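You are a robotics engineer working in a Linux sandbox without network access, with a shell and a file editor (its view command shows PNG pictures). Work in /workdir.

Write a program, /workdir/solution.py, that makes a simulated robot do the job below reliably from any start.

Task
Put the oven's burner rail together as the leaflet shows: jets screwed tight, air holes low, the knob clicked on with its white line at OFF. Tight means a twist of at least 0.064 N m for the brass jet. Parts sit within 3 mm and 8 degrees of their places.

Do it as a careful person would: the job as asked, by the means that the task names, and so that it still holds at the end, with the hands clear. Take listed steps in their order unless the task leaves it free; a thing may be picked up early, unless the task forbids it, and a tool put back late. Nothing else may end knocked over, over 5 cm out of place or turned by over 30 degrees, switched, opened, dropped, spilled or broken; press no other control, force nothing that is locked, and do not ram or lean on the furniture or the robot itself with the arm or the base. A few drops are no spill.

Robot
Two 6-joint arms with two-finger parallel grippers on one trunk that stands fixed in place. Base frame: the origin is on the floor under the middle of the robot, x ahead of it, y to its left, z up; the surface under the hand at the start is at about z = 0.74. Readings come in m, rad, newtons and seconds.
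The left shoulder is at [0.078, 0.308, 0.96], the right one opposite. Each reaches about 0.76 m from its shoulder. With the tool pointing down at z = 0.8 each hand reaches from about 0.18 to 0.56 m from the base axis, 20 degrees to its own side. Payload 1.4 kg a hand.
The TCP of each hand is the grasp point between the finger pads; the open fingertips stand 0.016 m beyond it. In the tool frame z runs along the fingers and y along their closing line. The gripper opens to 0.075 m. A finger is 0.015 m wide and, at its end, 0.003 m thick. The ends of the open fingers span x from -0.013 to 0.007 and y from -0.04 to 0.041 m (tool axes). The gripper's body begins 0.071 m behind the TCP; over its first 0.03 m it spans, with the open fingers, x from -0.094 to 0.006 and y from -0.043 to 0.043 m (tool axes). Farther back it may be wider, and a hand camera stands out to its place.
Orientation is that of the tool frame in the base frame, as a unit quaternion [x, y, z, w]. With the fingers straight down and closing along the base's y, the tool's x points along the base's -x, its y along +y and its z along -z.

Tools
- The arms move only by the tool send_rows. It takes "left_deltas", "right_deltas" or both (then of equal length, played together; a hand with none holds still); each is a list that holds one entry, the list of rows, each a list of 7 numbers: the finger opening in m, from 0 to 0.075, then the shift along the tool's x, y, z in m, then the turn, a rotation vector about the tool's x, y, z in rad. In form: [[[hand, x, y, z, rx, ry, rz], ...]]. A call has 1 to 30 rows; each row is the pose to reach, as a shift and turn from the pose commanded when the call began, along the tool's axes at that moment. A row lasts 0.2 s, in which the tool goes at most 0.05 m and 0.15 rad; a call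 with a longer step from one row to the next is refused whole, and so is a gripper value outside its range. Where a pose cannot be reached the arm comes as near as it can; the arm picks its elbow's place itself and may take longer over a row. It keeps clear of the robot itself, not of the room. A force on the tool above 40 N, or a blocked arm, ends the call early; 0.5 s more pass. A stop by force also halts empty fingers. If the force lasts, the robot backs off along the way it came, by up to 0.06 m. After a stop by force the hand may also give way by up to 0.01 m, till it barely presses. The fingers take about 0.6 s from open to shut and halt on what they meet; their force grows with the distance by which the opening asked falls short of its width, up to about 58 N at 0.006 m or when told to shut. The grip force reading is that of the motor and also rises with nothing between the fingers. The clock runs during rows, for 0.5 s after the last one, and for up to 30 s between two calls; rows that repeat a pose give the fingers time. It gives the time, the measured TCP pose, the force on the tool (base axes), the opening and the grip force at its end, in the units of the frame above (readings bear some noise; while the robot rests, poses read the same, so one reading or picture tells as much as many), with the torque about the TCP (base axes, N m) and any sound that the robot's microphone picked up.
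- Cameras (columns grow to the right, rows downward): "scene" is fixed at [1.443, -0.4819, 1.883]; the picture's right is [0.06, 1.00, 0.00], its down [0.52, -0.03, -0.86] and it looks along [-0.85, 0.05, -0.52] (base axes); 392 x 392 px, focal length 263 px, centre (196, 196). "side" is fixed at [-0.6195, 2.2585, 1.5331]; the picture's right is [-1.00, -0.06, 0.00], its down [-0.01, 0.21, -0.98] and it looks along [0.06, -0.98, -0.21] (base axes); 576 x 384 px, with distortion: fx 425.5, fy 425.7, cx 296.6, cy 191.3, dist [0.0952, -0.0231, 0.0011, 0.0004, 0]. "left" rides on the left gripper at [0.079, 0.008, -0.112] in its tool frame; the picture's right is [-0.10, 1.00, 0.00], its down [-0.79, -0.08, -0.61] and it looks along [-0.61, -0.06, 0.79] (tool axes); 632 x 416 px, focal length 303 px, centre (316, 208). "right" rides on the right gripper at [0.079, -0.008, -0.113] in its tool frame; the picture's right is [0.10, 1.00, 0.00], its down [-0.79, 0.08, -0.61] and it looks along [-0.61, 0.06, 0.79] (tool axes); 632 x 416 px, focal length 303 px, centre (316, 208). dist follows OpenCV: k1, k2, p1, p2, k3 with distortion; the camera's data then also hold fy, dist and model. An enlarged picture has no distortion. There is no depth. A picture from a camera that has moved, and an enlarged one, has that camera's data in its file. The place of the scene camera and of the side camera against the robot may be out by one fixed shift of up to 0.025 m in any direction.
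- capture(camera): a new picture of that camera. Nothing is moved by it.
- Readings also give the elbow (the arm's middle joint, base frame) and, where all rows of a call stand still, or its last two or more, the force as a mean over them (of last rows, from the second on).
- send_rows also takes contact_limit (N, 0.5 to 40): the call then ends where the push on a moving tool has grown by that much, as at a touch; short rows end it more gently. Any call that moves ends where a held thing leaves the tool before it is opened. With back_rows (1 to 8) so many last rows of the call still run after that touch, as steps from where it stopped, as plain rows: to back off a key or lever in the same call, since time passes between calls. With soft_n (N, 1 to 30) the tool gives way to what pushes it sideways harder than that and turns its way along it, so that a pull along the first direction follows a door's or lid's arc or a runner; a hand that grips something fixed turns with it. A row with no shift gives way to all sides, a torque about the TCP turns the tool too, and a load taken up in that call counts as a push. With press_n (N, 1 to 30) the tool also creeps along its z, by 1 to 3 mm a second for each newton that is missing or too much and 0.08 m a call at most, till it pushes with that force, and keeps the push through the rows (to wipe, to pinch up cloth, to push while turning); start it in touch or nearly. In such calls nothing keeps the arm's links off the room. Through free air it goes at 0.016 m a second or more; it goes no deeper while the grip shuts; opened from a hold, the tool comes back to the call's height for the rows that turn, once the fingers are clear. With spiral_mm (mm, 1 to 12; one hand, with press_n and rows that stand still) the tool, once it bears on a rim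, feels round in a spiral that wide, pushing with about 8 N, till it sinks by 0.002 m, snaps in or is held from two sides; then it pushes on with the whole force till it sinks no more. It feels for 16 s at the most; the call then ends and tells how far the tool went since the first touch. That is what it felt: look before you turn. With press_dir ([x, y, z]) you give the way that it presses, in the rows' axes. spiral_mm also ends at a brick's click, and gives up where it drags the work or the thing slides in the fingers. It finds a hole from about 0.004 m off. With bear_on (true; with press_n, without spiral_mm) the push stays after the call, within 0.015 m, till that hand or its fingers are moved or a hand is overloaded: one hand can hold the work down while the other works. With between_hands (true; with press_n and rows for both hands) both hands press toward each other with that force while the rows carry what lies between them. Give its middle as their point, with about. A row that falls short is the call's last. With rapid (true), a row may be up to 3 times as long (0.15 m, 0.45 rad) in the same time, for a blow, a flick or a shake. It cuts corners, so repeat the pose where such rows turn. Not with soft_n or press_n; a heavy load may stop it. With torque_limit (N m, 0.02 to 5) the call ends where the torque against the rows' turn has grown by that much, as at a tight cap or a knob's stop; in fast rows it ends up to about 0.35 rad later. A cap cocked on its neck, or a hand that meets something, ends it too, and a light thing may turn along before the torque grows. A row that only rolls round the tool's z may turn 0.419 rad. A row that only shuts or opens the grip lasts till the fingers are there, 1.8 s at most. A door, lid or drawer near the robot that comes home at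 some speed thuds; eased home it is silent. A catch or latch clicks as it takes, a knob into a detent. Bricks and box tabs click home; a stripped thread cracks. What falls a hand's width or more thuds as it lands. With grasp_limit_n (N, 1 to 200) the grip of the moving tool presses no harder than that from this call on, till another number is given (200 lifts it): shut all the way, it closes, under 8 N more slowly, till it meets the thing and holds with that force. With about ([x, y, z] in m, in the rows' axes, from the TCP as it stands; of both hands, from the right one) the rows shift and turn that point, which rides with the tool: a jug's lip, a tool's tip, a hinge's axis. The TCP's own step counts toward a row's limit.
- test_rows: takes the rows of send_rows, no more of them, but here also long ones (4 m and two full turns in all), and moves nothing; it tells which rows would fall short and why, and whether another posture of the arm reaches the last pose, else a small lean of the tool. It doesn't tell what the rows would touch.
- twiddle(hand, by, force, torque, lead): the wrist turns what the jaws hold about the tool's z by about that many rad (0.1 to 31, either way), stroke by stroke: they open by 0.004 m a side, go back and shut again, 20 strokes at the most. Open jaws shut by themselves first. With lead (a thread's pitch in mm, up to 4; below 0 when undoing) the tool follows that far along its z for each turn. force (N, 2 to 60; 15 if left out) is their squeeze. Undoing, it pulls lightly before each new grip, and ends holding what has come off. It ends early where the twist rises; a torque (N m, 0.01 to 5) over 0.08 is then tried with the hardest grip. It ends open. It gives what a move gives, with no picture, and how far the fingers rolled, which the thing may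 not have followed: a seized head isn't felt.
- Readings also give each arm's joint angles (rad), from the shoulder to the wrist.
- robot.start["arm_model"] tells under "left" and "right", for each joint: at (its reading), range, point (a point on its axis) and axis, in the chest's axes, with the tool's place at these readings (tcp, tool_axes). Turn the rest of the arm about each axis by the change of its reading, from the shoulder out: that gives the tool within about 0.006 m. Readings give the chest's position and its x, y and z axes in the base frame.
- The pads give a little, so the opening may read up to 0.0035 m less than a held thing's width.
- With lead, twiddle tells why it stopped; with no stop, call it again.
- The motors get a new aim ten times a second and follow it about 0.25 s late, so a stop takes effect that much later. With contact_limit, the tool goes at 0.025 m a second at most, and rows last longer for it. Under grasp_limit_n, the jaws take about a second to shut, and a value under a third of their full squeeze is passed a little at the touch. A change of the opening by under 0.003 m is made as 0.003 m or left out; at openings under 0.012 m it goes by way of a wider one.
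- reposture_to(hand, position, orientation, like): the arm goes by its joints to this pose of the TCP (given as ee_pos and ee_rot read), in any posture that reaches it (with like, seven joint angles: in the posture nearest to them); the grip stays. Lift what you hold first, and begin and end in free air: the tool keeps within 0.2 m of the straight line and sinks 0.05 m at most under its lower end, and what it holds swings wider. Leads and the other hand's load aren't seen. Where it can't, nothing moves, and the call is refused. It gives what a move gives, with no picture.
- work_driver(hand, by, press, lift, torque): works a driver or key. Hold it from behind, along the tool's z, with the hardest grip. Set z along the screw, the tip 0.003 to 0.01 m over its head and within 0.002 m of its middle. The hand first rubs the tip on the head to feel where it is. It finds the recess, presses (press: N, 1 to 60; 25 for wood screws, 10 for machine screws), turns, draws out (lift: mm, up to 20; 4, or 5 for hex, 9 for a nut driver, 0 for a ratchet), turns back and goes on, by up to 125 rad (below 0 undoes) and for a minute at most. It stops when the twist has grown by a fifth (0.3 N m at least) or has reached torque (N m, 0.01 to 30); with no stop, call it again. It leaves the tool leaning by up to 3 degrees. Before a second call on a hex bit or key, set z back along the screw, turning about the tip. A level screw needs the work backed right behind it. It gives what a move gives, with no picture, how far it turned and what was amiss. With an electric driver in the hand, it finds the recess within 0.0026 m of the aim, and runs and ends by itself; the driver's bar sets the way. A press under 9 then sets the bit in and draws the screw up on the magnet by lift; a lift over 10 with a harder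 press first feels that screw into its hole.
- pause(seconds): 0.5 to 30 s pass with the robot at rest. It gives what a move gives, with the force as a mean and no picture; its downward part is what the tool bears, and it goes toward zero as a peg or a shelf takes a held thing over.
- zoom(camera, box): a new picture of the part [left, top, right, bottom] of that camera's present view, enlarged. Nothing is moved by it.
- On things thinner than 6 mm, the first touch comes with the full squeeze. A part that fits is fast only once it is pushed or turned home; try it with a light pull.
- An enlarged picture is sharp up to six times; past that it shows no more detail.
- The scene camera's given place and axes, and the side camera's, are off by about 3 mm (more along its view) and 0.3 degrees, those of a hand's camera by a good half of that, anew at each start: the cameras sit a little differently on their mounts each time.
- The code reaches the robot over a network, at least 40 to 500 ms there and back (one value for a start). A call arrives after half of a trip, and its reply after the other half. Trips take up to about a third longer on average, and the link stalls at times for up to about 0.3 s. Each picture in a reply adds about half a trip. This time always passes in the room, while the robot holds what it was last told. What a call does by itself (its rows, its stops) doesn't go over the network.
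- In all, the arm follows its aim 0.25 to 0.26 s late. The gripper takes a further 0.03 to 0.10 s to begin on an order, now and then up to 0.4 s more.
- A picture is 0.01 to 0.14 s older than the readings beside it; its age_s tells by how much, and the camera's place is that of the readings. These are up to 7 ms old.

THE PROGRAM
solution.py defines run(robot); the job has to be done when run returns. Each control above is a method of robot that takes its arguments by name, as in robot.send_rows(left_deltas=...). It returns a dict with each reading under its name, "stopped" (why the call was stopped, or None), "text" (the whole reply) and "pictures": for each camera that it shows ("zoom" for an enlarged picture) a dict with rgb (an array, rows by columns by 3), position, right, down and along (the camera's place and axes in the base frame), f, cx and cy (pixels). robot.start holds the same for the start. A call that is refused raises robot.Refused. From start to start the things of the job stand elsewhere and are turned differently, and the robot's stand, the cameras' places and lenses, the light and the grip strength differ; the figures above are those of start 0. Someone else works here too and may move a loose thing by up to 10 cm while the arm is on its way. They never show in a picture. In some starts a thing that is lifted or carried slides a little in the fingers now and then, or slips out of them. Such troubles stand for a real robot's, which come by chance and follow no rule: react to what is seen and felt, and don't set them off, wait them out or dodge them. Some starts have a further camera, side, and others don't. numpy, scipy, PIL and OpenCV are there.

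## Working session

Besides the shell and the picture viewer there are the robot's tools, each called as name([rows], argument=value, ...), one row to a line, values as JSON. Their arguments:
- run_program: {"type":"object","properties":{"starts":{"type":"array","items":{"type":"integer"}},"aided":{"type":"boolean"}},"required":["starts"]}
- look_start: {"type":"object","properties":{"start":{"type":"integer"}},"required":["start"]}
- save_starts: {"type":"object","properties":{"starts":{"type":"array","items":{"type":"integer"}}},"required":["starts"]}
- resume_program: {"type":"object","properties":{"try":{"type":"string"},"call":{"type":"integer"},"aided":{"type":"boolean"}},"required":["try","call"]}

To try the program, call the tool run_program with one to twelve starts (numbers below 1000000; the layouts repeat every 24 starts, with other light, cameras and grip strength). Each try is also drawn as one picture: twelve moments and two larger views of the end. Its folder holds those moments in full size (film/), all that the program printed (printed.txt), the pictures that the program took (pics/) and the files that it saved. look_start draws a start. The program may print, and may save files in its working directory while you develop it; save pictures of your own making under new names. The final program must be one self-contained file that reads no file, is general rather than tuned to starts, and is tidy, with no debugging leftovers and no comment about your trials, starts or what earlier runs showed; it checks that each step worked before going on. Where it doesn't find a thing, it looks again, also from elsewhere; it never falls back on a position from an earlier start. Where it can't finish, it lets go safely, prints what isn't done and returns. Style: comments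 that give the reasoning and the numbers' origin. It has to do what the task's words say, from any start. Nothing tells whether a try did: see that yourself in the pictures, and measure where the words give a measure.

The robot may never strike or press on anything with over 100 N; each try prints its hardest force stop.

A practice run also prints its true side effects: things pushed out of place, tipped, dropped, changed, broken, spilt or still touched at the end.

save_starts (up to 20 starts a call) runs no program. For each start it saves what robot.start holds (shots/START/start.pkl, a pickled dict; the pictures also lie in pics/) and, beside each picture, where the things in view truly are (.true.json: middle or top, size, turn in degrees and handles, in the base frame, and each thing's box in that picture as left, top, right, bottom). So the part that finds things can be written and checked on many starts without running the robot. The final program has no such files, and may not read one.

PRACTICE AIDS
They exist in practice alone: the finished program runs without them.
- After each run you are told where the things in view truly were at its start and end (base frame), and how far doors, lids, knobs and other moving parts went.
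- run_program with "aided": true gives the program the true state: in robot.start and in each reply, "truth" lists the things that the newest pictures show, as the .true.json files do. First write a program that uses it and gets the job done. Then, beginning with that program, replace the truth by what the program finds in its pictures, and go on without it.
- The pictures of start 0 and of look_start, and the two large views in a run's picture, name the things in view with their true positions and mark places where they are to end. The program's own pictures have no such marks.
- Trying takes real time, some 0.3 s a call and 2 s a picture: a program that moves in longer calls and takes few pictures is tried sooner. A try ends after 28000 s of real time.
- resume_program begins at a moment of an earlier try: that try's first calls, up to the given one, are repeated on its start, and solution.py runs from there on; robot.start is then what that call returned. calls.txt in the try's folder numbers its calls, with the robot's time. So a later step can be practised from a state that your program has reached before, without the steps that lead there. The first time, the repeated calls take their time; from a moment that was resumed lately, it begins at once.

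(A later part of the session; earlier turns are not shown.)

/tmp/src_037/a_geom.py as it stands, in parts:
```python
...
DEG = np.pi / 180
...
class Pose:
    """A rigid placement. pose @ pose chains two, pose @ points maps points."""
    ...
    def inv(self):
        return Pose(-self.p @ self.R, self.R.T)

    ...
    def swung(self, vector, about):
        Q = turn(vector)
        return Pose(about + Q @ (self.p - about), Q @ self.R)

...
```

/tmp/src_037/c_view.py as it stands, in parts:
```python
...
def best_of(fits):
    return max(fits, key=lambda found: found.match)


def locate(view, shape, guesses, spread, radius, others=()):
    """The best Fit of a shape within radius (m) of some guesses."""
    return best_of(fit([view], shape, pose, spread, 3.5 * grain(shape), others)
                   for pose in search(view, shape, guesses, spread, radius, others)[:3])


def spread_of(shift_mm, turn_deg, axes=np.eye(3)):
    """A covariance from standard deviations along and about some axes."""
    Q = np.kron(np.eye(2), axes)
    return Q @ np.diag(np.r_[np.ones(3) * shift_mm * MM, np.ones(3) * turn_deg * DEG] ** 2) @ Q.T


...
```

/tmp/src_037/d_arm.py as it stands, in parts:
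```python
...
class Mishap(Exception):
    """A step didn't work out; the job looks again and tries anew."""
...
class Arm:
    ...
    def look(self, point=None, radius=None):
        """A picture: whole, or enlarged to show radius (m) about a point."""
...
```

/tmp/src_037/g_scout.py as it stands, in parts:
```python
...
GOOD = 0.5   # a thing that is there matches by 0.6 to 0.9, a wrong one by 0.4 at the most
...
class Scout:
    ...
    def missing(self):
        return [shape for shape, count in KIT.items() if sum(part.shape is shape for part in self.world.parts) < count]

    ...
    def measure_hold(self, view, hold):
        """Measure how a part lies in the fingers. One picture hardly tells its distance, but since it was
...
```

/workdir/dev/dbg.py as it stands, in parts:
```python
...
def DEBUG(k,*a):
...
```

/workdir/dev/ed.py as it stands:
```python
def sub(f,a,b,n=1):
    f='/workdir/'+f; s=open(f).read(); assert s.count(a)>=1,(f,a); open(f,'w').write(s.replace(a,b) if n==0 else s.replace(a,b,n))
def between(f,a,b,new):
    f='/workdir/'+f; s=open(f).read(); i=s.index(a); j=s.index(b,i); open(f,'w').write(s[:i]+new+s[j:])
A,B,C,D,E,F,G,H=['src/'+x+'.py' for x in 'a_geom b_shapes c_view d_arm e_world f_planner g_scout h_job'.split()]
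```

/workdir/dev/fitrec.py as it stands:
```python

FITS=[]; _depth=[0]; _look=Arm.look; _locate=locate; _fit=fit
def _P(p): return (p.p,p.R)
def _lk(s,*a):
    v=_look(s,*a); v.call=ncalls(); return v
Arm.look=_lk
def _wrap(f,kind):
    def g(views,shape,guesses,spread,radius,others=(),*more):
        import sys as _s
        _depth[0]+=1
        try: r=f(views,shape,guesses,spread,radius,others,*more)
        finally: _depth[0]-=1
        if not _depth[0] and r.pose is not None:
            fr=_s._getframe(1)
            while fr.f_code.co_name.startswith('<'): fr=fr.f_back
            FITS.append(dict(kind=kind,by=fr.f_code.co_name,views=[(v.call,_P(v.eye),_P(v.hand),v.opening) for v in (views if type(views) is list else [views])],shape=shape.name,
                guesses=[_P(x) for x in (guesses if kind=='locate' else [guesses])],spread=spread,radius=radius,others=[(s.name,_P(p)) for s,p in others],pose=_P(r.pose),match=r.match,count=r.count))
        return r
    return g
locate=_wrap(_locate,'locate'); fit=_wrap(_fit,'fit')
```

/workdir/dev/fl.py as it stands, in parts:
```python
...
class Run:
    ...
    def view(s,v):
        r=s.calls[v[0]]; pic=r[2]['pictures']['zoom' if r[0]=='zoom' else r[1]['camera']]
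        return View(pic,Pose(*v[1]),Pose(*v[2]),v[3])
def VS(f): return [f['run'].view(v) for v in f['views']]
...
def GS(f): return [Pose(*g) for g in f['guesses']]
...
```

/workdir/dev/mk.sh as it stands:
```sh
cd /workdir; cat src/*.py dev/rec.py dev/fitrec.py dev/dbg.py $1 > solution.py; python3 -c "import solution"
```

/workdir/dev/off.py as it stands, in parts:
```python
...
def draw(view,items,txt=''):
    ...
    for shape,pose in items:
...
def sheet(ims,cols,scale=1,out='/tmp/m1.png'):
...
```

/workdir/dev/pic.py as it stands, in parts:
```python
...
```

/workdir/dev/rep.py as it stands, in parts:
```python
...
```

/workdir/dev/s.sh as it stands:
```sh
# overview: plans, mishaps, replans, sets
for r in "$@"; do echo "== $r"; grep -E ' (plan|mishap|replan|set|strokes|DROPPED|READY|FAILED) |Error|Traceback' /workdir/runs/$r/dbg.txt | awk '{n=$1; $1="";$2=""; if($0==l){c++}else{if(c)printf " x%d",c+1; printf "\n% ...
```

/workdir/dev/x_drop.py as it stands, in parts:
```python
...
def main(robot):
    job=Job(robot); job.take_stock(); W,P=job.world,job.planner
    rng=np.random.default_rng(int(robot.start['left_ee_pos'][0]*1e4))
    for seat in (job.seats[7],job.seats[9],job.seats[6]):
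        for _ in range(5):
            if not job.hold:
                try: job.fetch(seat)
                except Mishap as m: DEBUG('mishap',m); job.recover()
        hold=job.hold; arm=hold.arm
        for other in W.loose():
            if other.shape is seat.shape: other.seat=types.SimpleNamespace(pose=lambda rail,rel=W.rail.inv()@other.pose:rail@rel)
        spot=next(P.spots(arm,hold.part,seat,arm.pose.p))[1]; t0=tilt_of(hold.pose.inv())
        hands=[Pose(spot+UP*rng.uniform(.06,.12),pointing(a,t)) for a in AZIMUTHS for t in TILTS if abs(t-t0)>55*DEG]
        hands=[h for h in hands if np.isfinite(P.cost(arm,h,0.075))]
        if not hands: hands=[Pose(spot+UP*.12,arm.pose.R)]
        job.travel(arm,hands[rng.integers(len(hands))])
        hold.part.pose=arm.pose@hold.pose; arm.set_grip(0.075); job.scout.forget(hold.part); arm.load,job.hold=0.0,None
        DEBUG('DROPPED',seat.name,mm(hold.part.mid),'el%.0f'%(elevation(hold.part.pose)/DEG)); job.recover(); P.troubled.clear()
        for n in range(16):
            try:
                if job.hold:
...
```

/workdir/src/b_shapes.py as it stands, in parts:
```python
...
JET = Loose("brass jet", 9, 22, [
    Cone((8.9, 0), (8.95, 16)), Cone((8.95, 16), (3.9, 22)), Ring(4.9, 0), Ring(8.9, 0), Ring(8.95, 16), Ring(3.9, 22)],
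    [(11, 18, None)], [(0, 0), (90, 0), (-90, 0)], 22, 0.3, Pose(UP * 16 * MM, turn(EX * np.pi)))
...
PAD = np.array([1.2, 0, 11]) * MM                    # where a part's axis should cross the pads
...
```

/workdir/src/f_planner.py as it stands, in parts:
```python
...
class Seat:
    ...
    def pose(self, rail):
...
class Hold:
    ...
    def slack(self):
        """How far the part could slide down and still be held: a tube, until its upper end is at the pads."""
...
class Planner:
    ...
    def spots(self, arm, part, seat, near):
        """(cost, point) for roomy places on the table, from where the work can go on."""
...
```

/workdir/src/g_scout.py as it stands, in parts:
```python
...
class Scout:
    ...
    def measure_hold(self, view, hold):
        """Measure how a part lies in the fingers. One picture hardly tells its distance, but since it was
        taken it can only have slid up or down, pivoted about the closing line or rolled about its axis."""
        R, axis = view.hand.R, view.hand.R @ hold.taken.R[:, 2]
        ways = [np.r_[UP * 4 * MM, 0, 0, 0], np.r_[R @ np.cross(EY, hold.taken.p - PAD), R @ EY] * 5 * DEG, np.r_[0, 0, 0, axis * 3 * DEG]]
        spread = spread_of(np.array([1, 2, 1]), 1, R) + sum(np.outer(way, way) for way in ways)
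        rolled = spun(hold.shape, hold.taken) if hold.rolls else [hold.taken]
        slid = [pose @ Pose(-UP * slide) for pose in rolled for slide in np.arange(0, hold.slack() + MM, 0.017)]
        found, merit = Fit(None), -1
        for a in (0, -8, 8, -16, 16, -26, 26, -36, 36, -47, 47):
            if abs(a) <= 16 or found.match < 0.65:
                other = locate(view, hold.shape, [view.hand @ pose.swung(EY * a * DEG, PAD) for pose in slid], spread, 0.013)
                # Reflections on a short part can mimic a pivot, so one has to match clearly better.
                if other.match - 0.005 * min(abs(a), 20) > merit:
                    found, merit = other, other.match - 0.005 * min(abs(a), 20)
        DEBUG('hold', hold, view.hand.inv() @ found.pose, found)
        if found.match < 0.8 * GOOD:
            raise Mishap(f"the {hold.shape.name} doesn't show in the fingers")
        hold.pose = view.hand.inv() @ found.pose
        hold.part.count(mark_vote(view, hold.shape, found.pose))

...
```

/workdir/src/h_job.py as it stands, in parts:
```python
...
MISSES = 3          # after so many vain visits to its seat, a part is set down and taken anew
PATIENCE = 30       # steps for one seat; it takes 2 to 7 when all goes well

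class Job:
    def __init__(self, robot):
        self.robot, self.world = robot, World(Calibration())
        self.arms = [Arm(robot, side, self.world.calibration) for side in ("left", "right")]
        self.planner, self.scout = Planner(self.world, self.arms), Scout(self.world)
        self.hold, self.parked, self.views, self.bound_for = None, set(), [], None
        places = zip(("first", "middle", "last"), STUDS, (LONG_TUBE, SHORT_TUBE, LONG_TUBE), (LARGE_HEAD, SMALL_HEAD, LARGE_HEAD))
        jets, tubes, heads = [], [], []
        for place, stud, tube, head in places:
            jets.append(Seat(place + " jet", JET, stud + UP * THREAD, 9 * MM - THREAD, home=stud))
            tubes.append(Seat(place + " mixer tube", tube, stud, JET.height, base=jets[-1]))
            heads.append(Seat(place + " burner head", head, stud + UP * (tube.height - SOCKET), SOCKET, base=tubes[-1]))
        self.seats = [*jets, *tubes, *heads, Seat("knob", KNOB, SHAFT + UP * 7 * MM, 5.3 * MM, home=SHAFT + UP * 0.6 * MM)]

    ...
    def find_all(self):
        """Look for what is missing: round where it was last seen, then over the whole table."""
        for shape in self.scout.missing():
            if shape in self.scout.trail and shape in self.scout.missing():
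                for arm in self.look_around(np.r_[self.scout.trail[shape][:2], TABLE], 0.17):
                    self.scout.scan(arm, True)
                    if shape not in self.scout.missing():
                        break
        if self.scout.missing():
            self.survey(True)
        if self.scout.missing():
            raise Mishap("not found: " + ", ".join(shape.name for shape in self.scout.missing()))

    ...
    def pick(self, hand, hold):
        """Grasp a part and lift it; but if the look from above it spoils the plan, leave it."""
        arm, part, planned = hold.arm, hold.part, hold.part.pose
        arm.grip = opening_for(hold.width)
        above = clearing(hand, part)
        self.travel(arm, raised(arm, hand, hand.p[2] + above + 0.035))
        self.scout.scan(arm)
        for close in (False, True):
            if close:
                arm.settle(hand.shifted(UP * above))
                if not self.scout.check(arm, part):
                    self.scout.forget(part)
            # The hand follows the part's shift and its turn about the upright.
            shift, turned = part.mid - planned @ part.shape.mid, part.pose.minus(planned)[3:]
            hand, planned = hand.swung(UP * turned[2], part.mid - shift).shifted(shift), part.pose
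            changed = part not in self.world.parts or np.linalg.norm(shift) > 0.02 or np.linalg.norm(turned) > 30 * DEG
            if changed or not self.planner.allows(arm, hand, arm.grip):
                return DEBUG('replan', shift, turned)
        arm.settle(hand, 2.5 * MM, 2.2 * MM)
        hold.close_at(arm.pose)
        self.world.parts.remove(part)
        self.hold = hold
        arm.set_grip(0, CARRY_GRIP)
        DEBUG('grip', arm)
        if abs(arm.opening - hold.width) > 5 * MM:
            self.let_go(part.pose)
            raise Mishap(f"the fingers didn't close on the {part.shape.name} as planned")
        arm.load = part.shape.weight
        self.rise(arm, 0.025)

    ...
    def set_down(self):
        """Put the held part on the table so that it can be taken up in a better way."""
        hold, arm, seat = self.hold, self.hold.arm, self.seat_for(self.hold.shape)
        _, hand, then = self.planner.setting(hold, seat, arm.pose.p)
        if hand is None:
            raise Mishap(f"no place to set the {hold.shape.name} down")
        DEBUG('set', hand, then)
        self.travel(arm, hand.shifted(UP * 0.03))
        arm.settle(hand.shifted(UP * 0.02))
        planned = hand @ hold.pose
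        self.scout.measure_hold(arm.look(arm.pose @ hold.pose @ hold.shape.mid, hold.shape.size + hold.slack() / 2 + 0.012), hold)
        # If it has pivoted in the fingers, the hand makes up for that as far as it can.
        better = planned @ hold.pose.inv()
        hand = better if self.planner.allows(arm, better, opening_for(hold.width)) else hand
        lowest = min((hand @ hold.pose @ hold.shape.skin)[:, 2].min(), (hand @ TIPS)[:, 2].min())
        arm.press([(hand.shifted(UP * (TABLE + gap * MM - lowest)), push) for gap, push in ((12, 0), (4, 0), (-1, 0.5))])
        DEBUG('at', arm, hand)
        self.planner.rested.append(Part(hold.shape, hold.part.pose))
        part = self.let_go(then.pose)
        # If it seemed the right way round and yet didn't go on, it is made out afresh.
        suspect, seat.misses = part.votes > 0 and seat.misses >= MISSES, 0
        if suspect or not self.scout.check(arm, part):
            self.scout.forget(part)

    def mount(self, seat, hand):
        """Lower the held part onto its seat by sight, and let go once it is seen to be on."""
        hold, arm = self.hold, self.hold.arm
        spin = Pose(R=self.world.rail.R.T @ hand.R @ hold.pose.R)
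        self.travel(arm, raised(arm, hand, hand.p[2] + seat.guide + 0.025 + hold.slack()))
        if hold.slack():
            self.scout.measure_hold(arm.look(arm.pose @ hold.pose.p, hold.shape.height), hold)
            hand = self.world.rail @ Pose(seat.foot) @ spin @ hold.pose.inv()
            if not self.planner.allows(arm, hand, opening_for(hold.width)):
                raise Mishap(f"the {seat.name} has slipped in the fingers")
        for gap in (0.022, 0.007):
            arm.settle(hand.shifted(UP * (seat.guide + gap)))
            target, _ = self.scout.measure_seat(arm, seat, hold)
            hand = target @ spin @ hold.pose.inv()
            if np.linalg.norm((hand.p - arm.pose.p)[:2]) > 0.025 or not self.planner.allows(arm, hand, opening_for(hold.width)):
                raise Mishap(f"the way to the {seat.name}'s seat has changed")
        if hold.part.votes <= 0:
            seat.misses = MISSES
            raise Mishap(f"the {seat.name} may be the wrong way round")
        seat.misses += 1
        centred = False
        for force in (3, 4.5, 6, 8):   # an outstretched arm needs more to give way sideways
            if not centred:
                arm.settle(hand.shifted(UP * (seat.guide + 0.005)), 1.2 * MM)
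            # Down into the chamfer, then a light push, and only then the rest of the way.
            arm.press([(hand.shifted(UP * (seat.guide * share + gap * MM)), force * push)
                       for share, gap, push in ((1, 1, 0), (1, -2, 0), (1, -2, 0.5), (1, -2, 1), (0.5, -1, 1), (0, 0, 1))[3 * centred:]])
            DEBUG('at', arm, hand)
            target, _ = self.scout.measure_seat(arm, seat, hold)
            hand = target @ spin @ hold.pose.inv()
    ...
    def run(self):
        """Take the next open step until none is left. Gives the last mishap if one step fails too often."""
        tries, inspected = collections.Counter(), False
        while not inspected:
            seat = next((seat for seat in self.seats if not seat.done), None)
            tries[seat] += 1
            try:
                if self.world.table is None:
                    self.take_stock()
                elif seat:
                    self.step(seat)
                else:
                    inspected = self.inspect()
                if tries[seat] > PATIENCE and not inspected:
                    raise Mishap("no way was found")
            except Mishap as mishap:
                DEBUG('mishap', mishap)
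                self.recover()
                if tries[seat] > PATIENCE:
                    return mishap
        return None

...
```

```bash
cd /workdir; python3 dev/rep.py runs/038_start29 48 51 | cut -c1-700; python3 dev/rep.py runs/038_start5 47 49 | cut -c1-700; python3 dev/pic.py /tmp/a.png 3 0.7 038_start29:48,57,63; grep -E "^(58|59|60|61|62|63|64) " runs/038_start29/dbg.txt
```

```text
48 zoom
49 send_rows left {'n': 19, 'g': 0.036} t 108.0 [245.0, 175.6, 759.8] F [2.9, -3.7, -1.3] T [-0.05, 0.1, 0.19] op 0.036 0.1 None ["left hand out of reach, approached as far as the arm can: row 5 (row 5: the arm would meet the robot's body; short by 0.005 m and 0.035 rad)", "left joints allow a turn about the tool's z of: [0.0, -0.175]"]
50 reposture_to left {'hand': 'left', 'position': [0.245, 0.1756, 0.7598], 'like': [0.691, 0.286, 0.0, 2.503, 0.461, 1.946, 1.874], 'orientation': [-0.5387732241988742, 0.8196549978535747, 0.10495582289588457, 0.16393099957071497]} t 109.1 [245.5, 175.1, 759.6] F [-0.9, 1.8, 0.4] T [-0.08, 0.0, 0.02] op 0.036 0.0 None []
51 send_rows left {'n': 4, 'g': 0.036} t 110.8 [246.0, 174.8, 795.2] F [0.1, 1.1, -2.8] T [-0.02, -0.01, -0.04] op 0.036 0.0 None ["left joints allow a turn about the tool's z of: [3.142, -0.175]"]
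47 capture
48 send_rows left {'n': 20, 'g': 0.036} t 90.2 [243.1, 175.9, 789.8] F [0.7, 0.8, 2.8] T [-0.04, 0.1, 0.05] op 0.0359 0.1 None ["left hand out of reach, approached as far as the arm can: row 4 (row 4: the arm would meet the robot's body; short by 0.004 m and 0.017 rad)", "left joints allow a turn about the tool's z of: [0.0, -0.175]"]
49 reposture_to left {'hand': 'left', 'position': [0.2431, 0.1759, 0.7898], 'like': [0.688, 0.154, 0.0, 2.491, 0.579, 1.941, 1.796], 'orientation': [-0.5109049805096162, 0.8388439895255734, 0.09698196303215807, 0.16097006235234484]} t 91.1 [243.4, 176.4, 789.9] F [0.3, 0.5, 0.5] T [0.01, -0.01, -0.03] op 0.0359 0.0 None []
59 135s settle [-1.4,0.4,-1.1] w0.50 op36
60 137s grip 16.8 36.9
63 140s OPEN 0.0168
63 140s hold 0.39 change [1.0,-2.9,5.8] [-0.0,0.3,-0.2] at [13.0,-1.4,15.8]
63 140s mishap the brass jet doesn't show in the fingers
```

View /tmp/a.png

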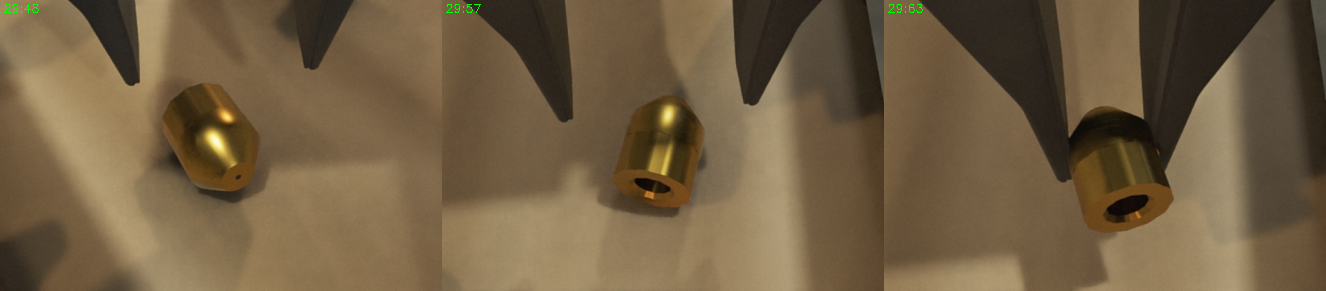

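```bash
cd /workdir; cat dev/t22.py; cat dev/fl.py | head -50; grep -n "def " dev/off.py
```

```text
exec(open('/workdir/dev/fl.py').read())
ims=[]
for run in sys.argv[1:]:
    R=Run(run); by=collections.defaultdict(list)
    for f in R.fits:
        if f['by']=='measure_hold': by[f['call']].append(f)
    same=0
    for call,fs in by.items():
        v=VS(fs[0])[0]; shape=SH[fs[0]['shape']]; taken=v.hand.inv()@GS(fs[0])[0]
        old=max(zip((0,8,8,16,16,26,26),fs),key=lambda x:x[1]['match']-0.005*x[0])[1]; op=v.hand.inv()@Pose(*old['pose'])
        h=Hold(None,Part(shape,Pose()),taken,0,v.opening>0.02); res=[]
        def DEBUG(k,*a): res.append(a[2].match)
        try: Scout.measure_hold(None,v,h)
        except Mishap: pass
        e=h.pose.minus(op)
        if np.linalg.norm(e[:3])>0.0015 or np.linalg.norm(np.cross(e[3:],op.R[:,2]) if shape.round else e[3:])>2*DEG:
            print(tag(old),shape.name,'%.2f -> %.2f'%(old['match'],res[0]),e[:3]*1e3,np.degrees(e[3:])); ims.append(draw(v,[(shape,v.hand@h.pose)],tag(old)))
        else: same+=1
    print(run,'same',same)
if ims: sheet(ims[:16],4,0.5,'/tmp/m%s.png'%os.environ.get('O','1'))
# loader of recorded fits
exec(open('/workdir/dev/off.py').read())
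import os
SH={s.name:s for s in [*KIT,RAIL]}
class Run:
    def __init__(s,run):
        s.run=run; L=pickle.load(open('/workdir/runs/%s/log.pkl'%run,'rb')); s.calls=[L[0]]+[l for l in L if l[0] not in('note','start')]
        f='/workdir/runs/%s/fits.pkl'%run
        s.fits=pickle.load(open(f if os.path.exists(f) else '/tmp/fits_%s.pkl'%run,'rb'))
        for f in s.fits: f['call']=max(v[0] for v in f['views']); f['run']=s
    def view(s,v):
        r=s.calls[v[0]]; pic=r[2]['pictures']['zoom' if r[0]=='zoom' else r[1]['camera']]
        return View(pic,Pose(*v[1]),Pose(*v[2]),v[3])
def VS(f): return [f['run'].view(v) for v in f['views']]
def OT(f): return [(SH[n],Pose(*p)) for n,p in f['others']]
def GS(f): return [Pose(*g) for g in f['guesses']]
def tag(f): return '%s:%d'%(f['run'].run.split('start')[1],f['call'])
4:def DEBUG(*a): pass
7:    def __init__(s,run):
9:    def stops(s):
15:    def capture(s,camera): return {'pictures':{camera:s.pic}}
16:    def zoom(s,camera,box):
21:def truth(start):
26:def draw(view,items,txt=''):
31:def sheet(ims,cols,scale=1,out='/tmp/m1.png'):
36:def surveyed(st,verbose=False):
43:def drawq(view,shape,pose,others=(),txt=''):
```

```bash
cd /workdir; export OMP_NUM_THREADS=1; cat > /tmp/t.py <<'E'
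exec(open('/workdir/dev/fl.py').read())
R=Run('038_start29'); fs=[f for f in R.fits if f['call']==63 and f['by']=='measure_hold']
print([round(f['match'],2) for f in fs])
v=VS(fs[0])[0]; ims=[]
g=GS(fs[0])[0]
ims.append(draw(v,[(JET,g)],'taken'))
b=max(fs,key=lambda f:f['match']); ims.append(draw(v,[(JET,Pose(*b['pose']))],'best'))
res=[]
for a in range(-30,31,10):
  for c in range(-30,31,10):
    p=v.hand@(v.hand.inv()@g).swung(np.array([0,a,c])*DEG,PAD)
    f=locate(v,JET,[p],spread_of(4,4),0.012); res.append((f.match,a,c,f))
res.sort(key=lambda r:-r[0])
for m,a,c,f in res[:3]:
    h=v.hand.inv()@f.pose; print(round(m,2),a,c,h.p*1e3,h.R[:,2])
h=v.hand.inv()@g; print(h.p*1e3,h.R[:,2])
ims.append(draw(v,[(JET,res[0][3].pose)],'free'))
sheet(ims,3,0.7)
E
python3 /tmp/t.py
```

```text
[np.float64(0.39), np.float64(0.33), np.float64(0.35), np.float64(0.36), np.float64(0.36), np.float64(0.31), np.float64(0.34), np.float64(0.36), np.float64(0.4), np.float64(0.39), np.float64(0.34)]
0.78 0 -10 [16.  -1.6  9.4] [-1.   0.2  0. ]
0.77 0 0 [16.  -1.6  9.4] [-1.   0.2  0. ]
0.77 0 -20 [16.1 -1.7  9.3] [-1.   0.2  0. ]
[12.1  1.5 10. ] [-1. -0. -0.]
```

View /tmp/m1.png

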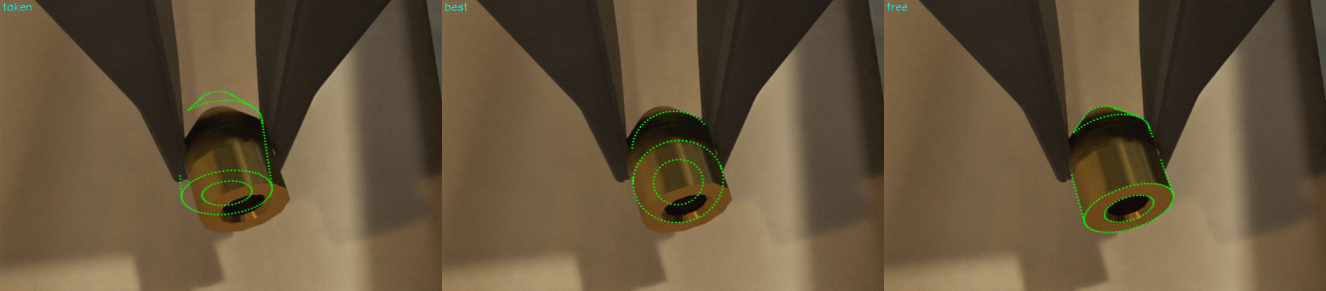

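```bash
cd /workdir; grep -n "misses" /tmp/src_035/*.py src/*.py; grep -h " mishap " runs/03[56]_*/dbg.txt | cut -d' ' -f4-16 | sed -e 's/row [0-9]*//' | sort | uniq -c | sort -rn
```

```text
/tmp/src_035/f_planner.py:27:        self.part, self.done, self.misses = None, False, 0
/tmp/src_035/h_job.py:174:        seat.misses = 0
/tmp/src_035/h_job.py:195:            seat.misses = MISSES
/tmp/src_035/h_job.py:197:        seat.misses += 1
/tmp/src_035/h_job.py:340:            return self.mount(seat, hand) if np.isfinite(cost) and seat.misses < MISSES and not seat.part else self.set_down()
src/f_planner.py:28:        self.part, self.done, self.misses = None, False, 0
src/h_job.py:175:        suspect, seat.misses = part.votes > 0 and seat.misses >= MISSES, 0
src/h_job.py:196:            seat.misses = MISSES
src/h_job.py:198:        seat.misses += 1
src/h_job.py:341:            return self.mount(seat, hand) if np.isfinite(cost) and seat.misses < MISSES and not seat.part else self.set_down()
     13 the first jet didn't go on
      8 the arm fell short
      7 no hand can get at the short mixer tube
      6 stopped in  (left hand): the held thing left the tool; the
      4 the middle mixer tube may be the wrong way round
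      3 the first jet doesn't show from where it is to be turned
      3 stopped in  (left hand): the force on the tool passed its
      2 the fingers didn't close on the gas knob as planned
      2 stopped in  (right hand): the held thing left the tool; the
      2 no way was found
      1 the way to the last jet's seat has changed
      1 the way to the knob's seat has changed
      1 the middle jet doesn't show from where it is to be turned
      1 the hand doesn't come to its place
      1 the first jet has slipped in the fingers
      1 the fingers didn't close on the brass jet as planned
      1 the brass jet doesn't show in the fingers
      1 stopped in  (right hand): the force on the tool passed its
      1 no hand can get at the large burner head
```

```bash
cd /workdir; python3 - <<'E'
exec(open('/workdir/dev/ed.py').read())
sub(H,"""        seat.misses += 1
        centred = False
""","""        centred = False
""")
sub(H,"""        hold, arm = self.hold, self.hold.arm
        spin = Pose(""","""        hold, arm = self.hold, self.hold.arm
        seat.misses += 1
        spin = Pose(""")
sub(H,"""        self.scout.measure_hold(arm.look(arm.pose @ hold.pose @ hold.shape.mid, hold.shape.size + hold.slack() / 2 + 0.012), hold)
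""","""        with contextlib.suppress(Mishap):   # if it doesn't show well, the gentle push finds the table all the same
            self.scout.measure_hold(arm.look(arm.pose @ hold.pose @ hold.shape.mid, hold.shape.size + hold.slack() / 2 + 0.012), hold)
""")
sub(G,"""        DEBUG('hold', hold,""","""        if found.match < GOOD:   # it may be wedged askew
            found = best_of([found, locate(view, hold.shape, [view.hand @ pose for pose in slid], spread + spread_of(3, 4), 0.013)])
        DEBUG('hold', hold,""")
E
grep -h " hold " runs/03[56]_*/dbg.txt | awk '{print $4}' | sort -n | head -20 | tr '\n' ' '; grep -h " hold " runs/03[56]_*/dbg.txt | wc -l
```

```text
0.37 0.41 0.43 0.43 0.44 0.44 0.44 0.44 0.46 0.47 0.48 0.48 0.49 0.50 0.51 0.51 0.51 0.52 0.52 0.53 903
```

```bash
cd /workdir; export OMP_NUM_THREADS=1; python3 - <<'E'
exec(open('/workdir/dev/ed.py').read())
sub(G,"""        if found.match < GOOD:   # it may be wedged askew
            found = best_of([found, locate(view, hold.shape, [view.hand @ pose for pose in slid], spread + spread_of(3, 4), 0.013)])
""","""        if found.match < GOOD:   # it may be wedged askew
            other = locate(view, hold.shape, [view.hand @ pose for pose in slid], spread + spread_of(3, 4), 0.013)
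            found = other if other.match > found.match + 0.15 else found
""")
E
sed -i 's/h=Hold(None,Part(shape,Pose()),taken,0,v.opening>0.02)/h=Hold(None,Part(shape,taken),Pose(),0,v.opening>0.02,0.0)/; s/^    for call,fs in by.items():/    for call,fs in by.items():\n        if max(f["match"] for f in fs)>float(os.environ.get("MAXM",2)): continue/' dev/t22.py; MAXM=0.58 python3 dev/t22.py $(cd runs; ls -d 035_* 036_* 038_start29) | grep -v "same 0"
```

```text
Traceback (most recent call last):
  File "/workdir/dev/t22.py", line 4, in <module>
    R=Run(run); by=collections.defaultdict(list)
  File "<string>", line 7, in __init__
FileNotFoundError: [Errno 2] No such file or directory: '/workdir/runs/035_start74/log.pkl'
```

```bash
cd /workdir; export OMP_NUM_THREADS=1; MAXM=0.58 python3 dev/t22.py $(cd runs; ls 035_*/log.pkl 036_*/log.pkl 038_start29/log.pkl | cut -d/ -f1) | grep -v "same 0"; df -h /workdir | tail -1
```

```text
035_start82 same 1
035_start85 same 2
036_start101 same 3
036_start104 same 1
108:578 brass jet 0.37 -> 0.37 [ 4.3 -0.8  4.9] [-0.1  0.6  0.1]
036_start108 same 38
29:63 brass jet 0.39 -> 0.77 [ 3.  -0.2 -6.4] [-0.1  0.4 -9. ]
/dev/vda        252G   11G   71G  13% /
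```

```bash
cd /workdir; python3 - <<'E'
exec(open('/workdir/dev/ed.py').read())
sub(H,"                return DEBUG('replan', shift, turned)\n","                DEBUG('replan', shift, turned)\n                return\n")
sub(H,"""        if self.scout.missing():
            raise Mishap("not found: \"""","""        self.searches = self.searches + 1 if self.scout.missing() else 0
        if self.searches:
            raise Mishap("not found: \"""")
sub(H,"        self.hold, self.parked, self.views, self.bound_for = None, set(), [], None\n","        self.hold, self.parked, self.views, self.bound_for, self.searches = None, set(), [], None, 0\n")
sub(H,"                if tries[seat] > PATIENCE:\n                    return mishap","                if tries[seat] > PATIENCE or self.searches >= SEARCHES:\n                    return mishap")
sub(H,"PATIENCE = 30 ","SEARCHES = 4        # after so many vain searches in a row, a part is taken to be off the table\nPATIENCE = 30 ")
s=open('/workdir/dev/x_drop.py').read()
s=s.replace("for seat in (job.seats[7],job.seats[9],job.seats[6]):","for seat in (job.seats[9],job.seats[9]):").replace("rng.uniform(.06,.12)","rng.uniform(.035,.05)").replace("if abs(t-t0)>55*DEG]","if abs(t-t0)>62*DEG]")
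s=s.replace("hold=job.hold; arm=hold.arm\n","hold=job.hold; arm=hold.arm; sp=min(P.spots(arm,hold.part,seat,np.array([.4,.1,.74])),key=lambda s:s[0]+10*max(.34-s[1][0],0))[1]\n").replace("spot=next(P.spots(arm,hold.part,seat,arm.pose.p))[1]","spot=sp")
open('/workdir/dev/x_drop2.py','w').write(s)
E
sh dev/mk.sh dev/x_drop2.py
```

```text
(no output)
```

run_program(starts=[123,128,120,140,121,130], aided=true)

```text
start 123: the program ran to its end; ended at 380 s after 181 calls; force stops 0; side effects: none; picture: runs/039_start123/film.png
truly, at the start (base frame, m): burner rail middle [0.49, 0.123, 0.763], turned -91.0 degrees; long mixer tube middle [0.375, 0.266, 0.777], turned 24.0 degrees; large burner head middle [0.273, -0.064, 0.753], turned -46.0 degrees; short mixer tube middle [0.289, 0.305, 0.765], turned 70.0 degrees; small burner head middle [0.372, 0.171, 0.753], turned -41.0 degrees; long mixer tube middle [0.493, 0.31, 0.777], turned 11.0 degrees; large burner head middle [0.335, -0.164, 0.753], turned -58.0 degrees; brass jet middle [0.292, 0.223, 0.749], turned -121.0 degrees; brass jet middle [0.309, 0.058, 0.749], turned 127.0 degrees; brass jet middle [0.274, 0.169, 0.749], turned 150.0 degrees; gas knob middle [0.381, 0.071, 0.753], turned -152.0 degrees; leaflet middle [0.683, 0.209, 0.873], turned -94.0 degrees
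truly, at the end (base frame, m): burner rail middle [0.49, 0.123, 0.763], turned -91.0 degrees; long mixer tube middle [0.375, 0.266, 0.777], turned 24.0 degrees; large burner head middle [0.273, -0.064, 0.753], turned -46.0 degrees; short mixer tube middle [0.289, 0.305, 0.765], turned 70.0 degrees; small burner head middle [0.372, 0.171, 0.753], turned -41.0 degrees; long mixer tube middle [0.493, 0.31, 0.777], turned 11.0 degrees; large burner head middle [0.335, -0.164, 0.753], turned -58.0 degrees; brass jet middle [0.309, 0.058, 0.749], turned 127.0 degrees; gas knob middle [0.368, 0.081, 0.753], turned -135.0 degrees; leaflet middle [0.683, 0.209, 0.873], turned -94.0 degrees
mem 400 mishaps 0 wall 525 cpu 56

start 128: the program ran to its end; ended at 217 s after 118 calls; force stops 0; side effects: none; picture: runs/039_start128/film.png
truly, at the start (base frame, m): burner rail middle [0.501, 0.158, 0.763], turned -97.0 degrees; long mixer tube middle [0.346, 0.546, 0.777], turned 156.0 degrees; large burner head middle [0.333, 0.137, 0.753], turned 121.0 degrees; short mixer tube middle [0.312, 0.214, 0.765], turned 29.0 degrees; small burner head middle [0.379, -0.131, 0.753], turned 56.0 degrees; long mixer tube middle [0.385, 0.475, 0.777], turned -72.0 degrees; large burner head middle [0.498, -0.091, 0.753], turned -141.0 degrees; brass jet middle [0.379, 0.304, 0.749], turned 94.0 degrees; brass jet middle [0.377, 0.207, 0.749], turned 109.0 degrees; brass jet middle [0.254, 0.23, 0.749], turned -132.0 degrees; gas knob middle [0.384, -0.033, 0.753], turned -59.0 degrees
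truly, at the end (base frame, m): burner rail middle [0.501, 0.158, 0.763], turned -97.0 degrees; long mixer tube middle [0.346, 0.546, 0.777], turned 156.0 degrees; large burner head middle [0.333, 0.137, 0.753], turned 121.0 degrees; short mixer tube middle [0.312, 0.214, 0.765], turned 29.0 degrees; small burner head middle [0.379, -0.131, 0.753], turned 56.0 degrees; long mixer tube middle [0.385, 0.475, 0.777], turned -72.0 degrees; large burner head middle [0.498, -0.091, 0.753], turned -141.0 degrees; brass jet middle [0.254, 0.23, 0.749], turned -132.0 degrees; gas knob middle [0.31, 0.058, 0.753], turned -30.0 degrees; leaflet middle [0.717, 0.129, 0.873], turned -89.0 degrees
mem 373 mishaps 0 wall 302 cpu 22

start 120: the program ran to its end; ended at 216 s after 130 calls; force stops 0; side effects: none; picture: runs/039_start120/film.png
truly, at the start (base frame, m): burner rail middle [0.495, 0.022, 0.763], turned -95.0 degrees; long mixer tube middle [0.425, 0.328, 0.777], turned -103.0 degrees; large burner head middle [0.506, -0.181, 0.753], turned -34.0 degrees; short mixer tube middle [0.314, 0.103, 0.765], turned 172.0 degrees; small burner head middle [0.32, -0.107, 0.753], turned -139.0 degrees; long mixer tube middle [0.334, 0.275, 0.777], turned 107.0 degrees; large burner head middle [0.424, -0.285, 0.753], turned 118.0 degrees; brass jet middle [0.387, 0.069, 0.749], turned -63.0 degrees; brass jet middle [0.334, 0.005, 0.749], turned 71.0 degrees; brass jet middle [0.369, 0.113, 0.749], turned 5.0 degrees; gas knob middle [0.25, 0.064, 0.753], turned -151.0 degrees; grill bar middle [0.365, 0.455, 0.75], turned -90.0 degrees; grill bar middle [0.365, 0.505, 0.75], turned -90.0 degrees; grill bar middle [0.365, 0.555, 0.75], turned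 -90.0 degrees; grease cup middle [0.35, 0.65, 0.758], turned -90.0 degrees; coal grate middle [0.561, 0.455, 0.751], turned -90.0 degrees
truly, at the end (base frame, m): burner rail middle [0.495, 0.022, 0.763], turned -95.0 degrees; long mixer tube middle [0.425, 0.328, 0.777], turned -103.0 degrees; large burner head middle [0.506, -0.181, 0.753], turned -34.0 degrees; short mixer tube middle [0.314, 0.103, 0.765], turned 172.0 degrees; small burner head middle [0.32, -0.107, 0.753], turned -139.0 degrees; long mixer tube middle [0.334, 0.275, 0.777], turned 107.0 degrees; large burner head middle [0.424, -0.285, 0.753], turned 118.0 degrees; brass jet middle [0.334, 0.005, 0.749], turned 71.0 degrees; gas knob middle [0.251, 0.1, 0.753], turned -135.0 degrees; grill bar middle [0.365, 0.455, 0.75], turned -90.0 degrees; grill bar middle [0.365, 0.505, 0.75], turned -90.0 degrees; leaflet middle [0.704, 0.081, 0.873], turned -94.0 degrees
mem 350 mishaps 0 wall 303 cpu 25

start 140: the program ran to its end; ended at 205 s after 118 calls; force stops 0; side effects: none; picture: runs/039_start140/film.png
truly, at the start (base frame, m): burner rail middle [0.544, 0.191, 0.763], turned -100.0 degrees; long mixer tube middle [0.311, 0.154, 0.777], turned 64.0 degrees; large burner head middle [0.383, 0.078, 0.753], turned -161.0 degrees; short mixer tube middle [0.344, 0.309, 0.765], turned -25.0 degrees; small burner head middle [0.325, -0.07, 0.753], turned 80.0 degrees; long mixer tube middle [0.527, 0.453, 0.777], turned 28.0 degrees; large burner head middle [0.463, -0.026, 0.753], turned -131.0 degrees; brass jet middle [0.409, 0.361, 0.749], turned -82.0 degrees; brass jet middle [0.475, 0.374, 0.749], turned -120.0 degrees; brass jet middle [0.428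, 0.218, 0.749], turned 78.0 degrees; gas knob middle [0.402, 0.164, 0.753], turned 159.0 degrees
truly, at the end (base frame, m): burner rail middle [0.544, 0.191, 0.763], turned -100.0 degrees; long mixer tube middle [0.311, 0.154, 0.777], turned 64.0 degrees; large burner head middle [0.383, 0.078, 0.753], turned -161.0 degrees; short mixer tube middle [0.344, 0.309, 0.765], turned -25.0 degrees; small burner head middle [0.325, -0.07, 0.753], turned 80.0 degrees; long mixer tube middle [0.527, 0.453, 0.777], turned 28.0 degrees; large burner head middle [0.463, -0.026, 0.753], turned -131.0 degrees; brass jet middle [0.409, 0.361, 0.749], turned -82.0 degrees; brass jet middle [0.475, 0.374, 0.749], turned -120.0 degrees; brass jet middle [0.428, 0.218, 0.749], turned 78.0 degrees; gas knob middle [0.437, 0.297, 0.753], turned -178.0 degrees; leaflet middle [0.764, 0.151, 0.873], turned -91.0 degrees; grill bar middle [0.415, 0.655, 0.75], turned -90.0 degrees; coal grate middle [0.611, 0.655, 0.751], turned -90.0 degrees; grill bar middle [0.415, 0.705, 0.75], turned -90.0 degrees
mem 365 mishaps 0 wall 303 cpu 26

start 121: the program ran to its end; ended at 635 s after 230 calls; force stops 0; side effects: none; picture: runs/039_start121/film.png
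truly, at the start (base frame, m): burner rail middle [0.536, 0.1, 0.763], turned -88.0 degrees; long mixer tube middle [0.302, 0.366, 0.777], turned 57.0 degrees; large burner head middle [0.362, -0.05, 0.753], turned 6.0 degrees; short mixer tube middle [0.411, 0.258, 0.765], turned 165.0 degrees; small burner head middle [0.37, 0.039, 0.753], turned -16.0 degrees; long mixer tube middle [0.595, 0.324, 0.777], turned -77.0 degrees; large burner head middle [0.502, -0.123, 0.753], turned 69.0 degrees; brass jet middle [0.391, 0.312, 0.749], turned -109.0 degrees; brass jet middle [0.339, 0.146, 0.749], turned 172.0 degrees; brass jet middle [0.391, 0.174, 0.749], turned -94.0 degrees; gas knob middle [0.391, 0.106, 0.753], turned -103.0 degrees
truly, at the end (base frame, m): burner rail middle [0.536, 0.1, 0.763], turned -88.0 degrees; long mixer tube middle [0.302, 0.366, 0.777], turned 57.0 degrees; large burner head middle [0.362, -0.05, 0.753], turned 6.0 degrees; short mixer tube middle [0.411, 0.258, 0.765], turned 165.0 degrees; small burner head middle [0.37, 0.039, 0.753], turned -16.0 degrees; long mixer tube middle [0.595, 0.324, 0.777], turned -77.0 degrees; large burner head middle [0.502, -0.123, 0.753], turned 69.0 degrees; brass jet middle [0.391, 0.312, 0.749], turned -109.0 degrees; brass jet middle [0.319, 0.152, 0.749], turned -108.0 degrees; brass jet middle [0.391, 0.174, 0.749], turned -94.0 degrees; gas knob middle [0.403, 0.364, 0.753], turned 32.0 degrees; grill bar middle [0.415, 0.555, 0.75], turned -90.0 degrees; grill bar middle [0.415, 0.605, 0.75], turned -90.0 degrees; coal grate middle [0.611, 0.555, 0.751], turned -90.0 degrees; grill bar middle [0.415, 0.655, 0.75], turned -90.0 degrees; grease cup middle [0.4, 0.75, 0.758], turned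 -90.0 degrees
mem 402 mishaps 0 wall 894 cpu 170

start 130: the program ran to its end; ended at 207 s after 128 calls; force stops 0; side effects: none; picture: runs/039_start130/film.png
truly, at the start (base frame, m): burner rail middle [0.53, 0.13, 0.763], turned -90.0 degrees; long mixer tube middle [0.319, 0.34, 0.777], turned -18.0 degrees; large burner head middle [0.356, -0.1, 0.753], turned 54.0 degrees; short mixer tube middle [0.376, 0.349, 0.765], turned 109.0 degrees; small burner head middle [0.353, 0.154, 0.753], turned 132.0 degrees; long mixer tube middle [0.629, 0.135, 0.777], turned 60.0 degrees; large burner head middle [0.424, -0.202, 0.753], turned -108.0 degrees; brass jet middle [0.422, 0.266, 0.749], turned -119.0 degrees; brass jet middle [0.424, 0.218, 0.749], turned -157.0 degrees; brass jet middle [0.419, 0.144, 0.749], turned -92.0 degrees; gas knob middle [0.392, 0.069, 0.753], turned 165.0 degrees
truly, at the end (base frame, m): burner rail middle [0.53, 0.13, 0.763], turned -90.0 degrees; long mixer tube middle [0.319, 0.34, 0.777], turned -18.0 degrees; large burner head middle [0.356, -0.1, 0.753], turned 54.0 degrees; short mixer tube middle [0.376, 0.349, 0.765], turned 109.0 degrees; small burner head middle [0.353, 0.154, 0.753], turned 132.0 degrees; long mixer tube middle [0.629, 0.135, 0.777], turned 60.0 degrees; large burner head middle [0.424, -0.202, 0.753], turned -108.0 degrees; gas knob middle [0.328, 0.082, 0.753], turned 179.0 degrees; leaflet middle [0.764, 0.12, 0.873], turned -91.0 degrees
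mem 368 mishaps 0 wall 310 cpu 24
```

```bash
cd /workdir; T=30 sh dev/s.sh 039_start123 039_start121 039_start128 039_start120 039_start140 039_start130 2>&1 | cut -c1-100 | tr '\n' ';' | sed 's/==/\n==/g'; grep -h "identify gakn" runs/039_*/dbg.txt | grep -v "el9\|el8" | awk '$5>0.6' | cut -c1-120
```

```text
== 039_start123;;43 plan L gakn [378,74,767] az-149 t-0 w32;57 DROPPED knob [362,81,841] el89;62 plan R gakn [360,80,770] az28 t20 w32;68 replan [0. 0. 0.] [0. 0. 0.];68 plan R gakn [333,132,769] az29 t20 w32;82 READY knob 2;82 set [343,-2,768] az105 t20 el90;91 plan L gakn [341,7,768] az-73 t20 w32;106 DROPPED knob [353,92,777] el26;111 plan L gakn [371,114,765] az-150 t-10 w34;123 set [357,71,764] az-90 t-10 el-31;132 plan L gakn [361,81,764] az-89 t45 w34;138 replan [-0. 0. 0.] [-0. 2 -1];138 plan L gakn [362,80,763] az-89 t45 w34;150 set [421,331,765] az75 t-38 el90;160 plan L gakn [418,330,770] az-19 t20 w12;172 READY knob 6;172 set [357,82,769] az-45 t20 el90;
== 039_start121;;43 plan L gakn [403,103,768] az-104 t20 w32;56 DROPPED knob [421,113,781] el25;61 plan R gakn [413,81,764] az97 t45 w34;68 replan [-0. 0. 0.] [ 0 -2 -1];68 plan L gakn [411,93,765] az-84 t20 w34;79 set [414,93,764] az45 t20 el-31;88 plan L gakn [423,101,763] az47 t-32 w34;98 set [341,241,763] az-60 t-20 el-31;108 plan L gakn [346,232,762] az-57 t-32 w34;118 set [339,241,763] az-105 t-20 el-31;127 plan L gakn [340,233,762] az-100 t-38 w34;137 set [333,230,766] az60 t45 el90;150 plan L gakn [332,222,769] az60 t20 w32;162 READY knob 10;162 set [477,299,768] az-0 t20 el90;171 plan L gakn [480,299,767] az-0 t20 w32;184 DROPPED knob [339,251,768] el25;189 plan L gakn [334,221,763] az-97 t-38 w34;199 set [472,306,765] az-45 t45 el90;209 plan L gakn [473,305,765] az-45 t20 w32;221 READY knob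 3;221 set [419,359,769] az30 t20 el90;
== 039_start128;;40 plan L gakn [377,-28,765] az-59 t20 w32;53 DROPPED knob [324,16,845] el89;58 plan L gakn [353,43,770] az-58 t20 w32;70 READY knob 1;70 set [321,24,768] az-135 t20 el90;79 plan L gakn [320,20,770] az-137 t20 w32;92 DROPPED knob [312,9,778] el26;97 plan L gakn [299,-2,770] az50 t-0 w32;109 READY knob 1;109 set [299,57,769] az-30 t0 el90;
== 039_start120;;48 plan L gakn [263,68,769] az-152 t20 w32;52 plan L gakn [267,60,764] az-152 t20 w32;64 DROPPED knob [258,56,841] el88;69 plan L gakn [284,21,766] az-134 t35 w32;81 READY knob 1;81 set [262,82,766] az-135 t35 el90;90 plan L gakn [260,81,767] az-136 t28 w32;104 DROPPED knob [257,37,841] el89;109 plan L gakn [262,41,767] az-134 t35 w32;121 READY knob 1;121 set [261,101,769] az-135 t28 el90;
== 039_start140;;39 plan L gakn [405,173,770] az-22 t20 w32;54 DROPPED knob [373,237,847] el89;59 plan L gakn [377,233,769] az-26 t20 w32;71 READY knob 1;71 set [435,297,768] az0 t20 el90;80 plan L gakn [438,299,768] az-1 t20 w32;92 DROPPED knob [368,217,846] el89;97 plan L gakn [366,220,769] az-1 t20 w32;109 READY knob 1;109 set [437,297,768] az-0 t20 el90;
== 039_start130;;49 plan L gakn [392,71,765] az-103 t20 w12;62 DROPPED knob [379,35,844] el89;67 plan L gakn [377,38,771] az-105 t20 w12;81 READY knob 1;81 set [322,42,770] az-120 t20 el90;90 plan L gakn [323,41,771] az-121 t20 w12;102 DROPPED knob [354,39,841] el89;107 plan L gakn [355,37,771] az-119 t20 w12;119 READY knob 1;119 set [321,83,770] az-90 t20 el90;61 106s identify gakn 0.73 n132 [413.6,84.2,753.4] el-32  true[401.0,92.0,752.0] y97 t121
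189 517s identify gakn 0.83 n134 [334.5,225.1,752.8] el-31  true[321.0,231.0,752.0] y84 t121
111 205s identify gakn 0.85 n133 [378.1,118.1,752.6] el-32  true[386.0,120.0,752.0] y-150 t121
```

```bash
cd /workdir; sh dev/mk.sh; rm -f replay.txt; cp -r src /tmp/src_040
```

```text
(no output)
```

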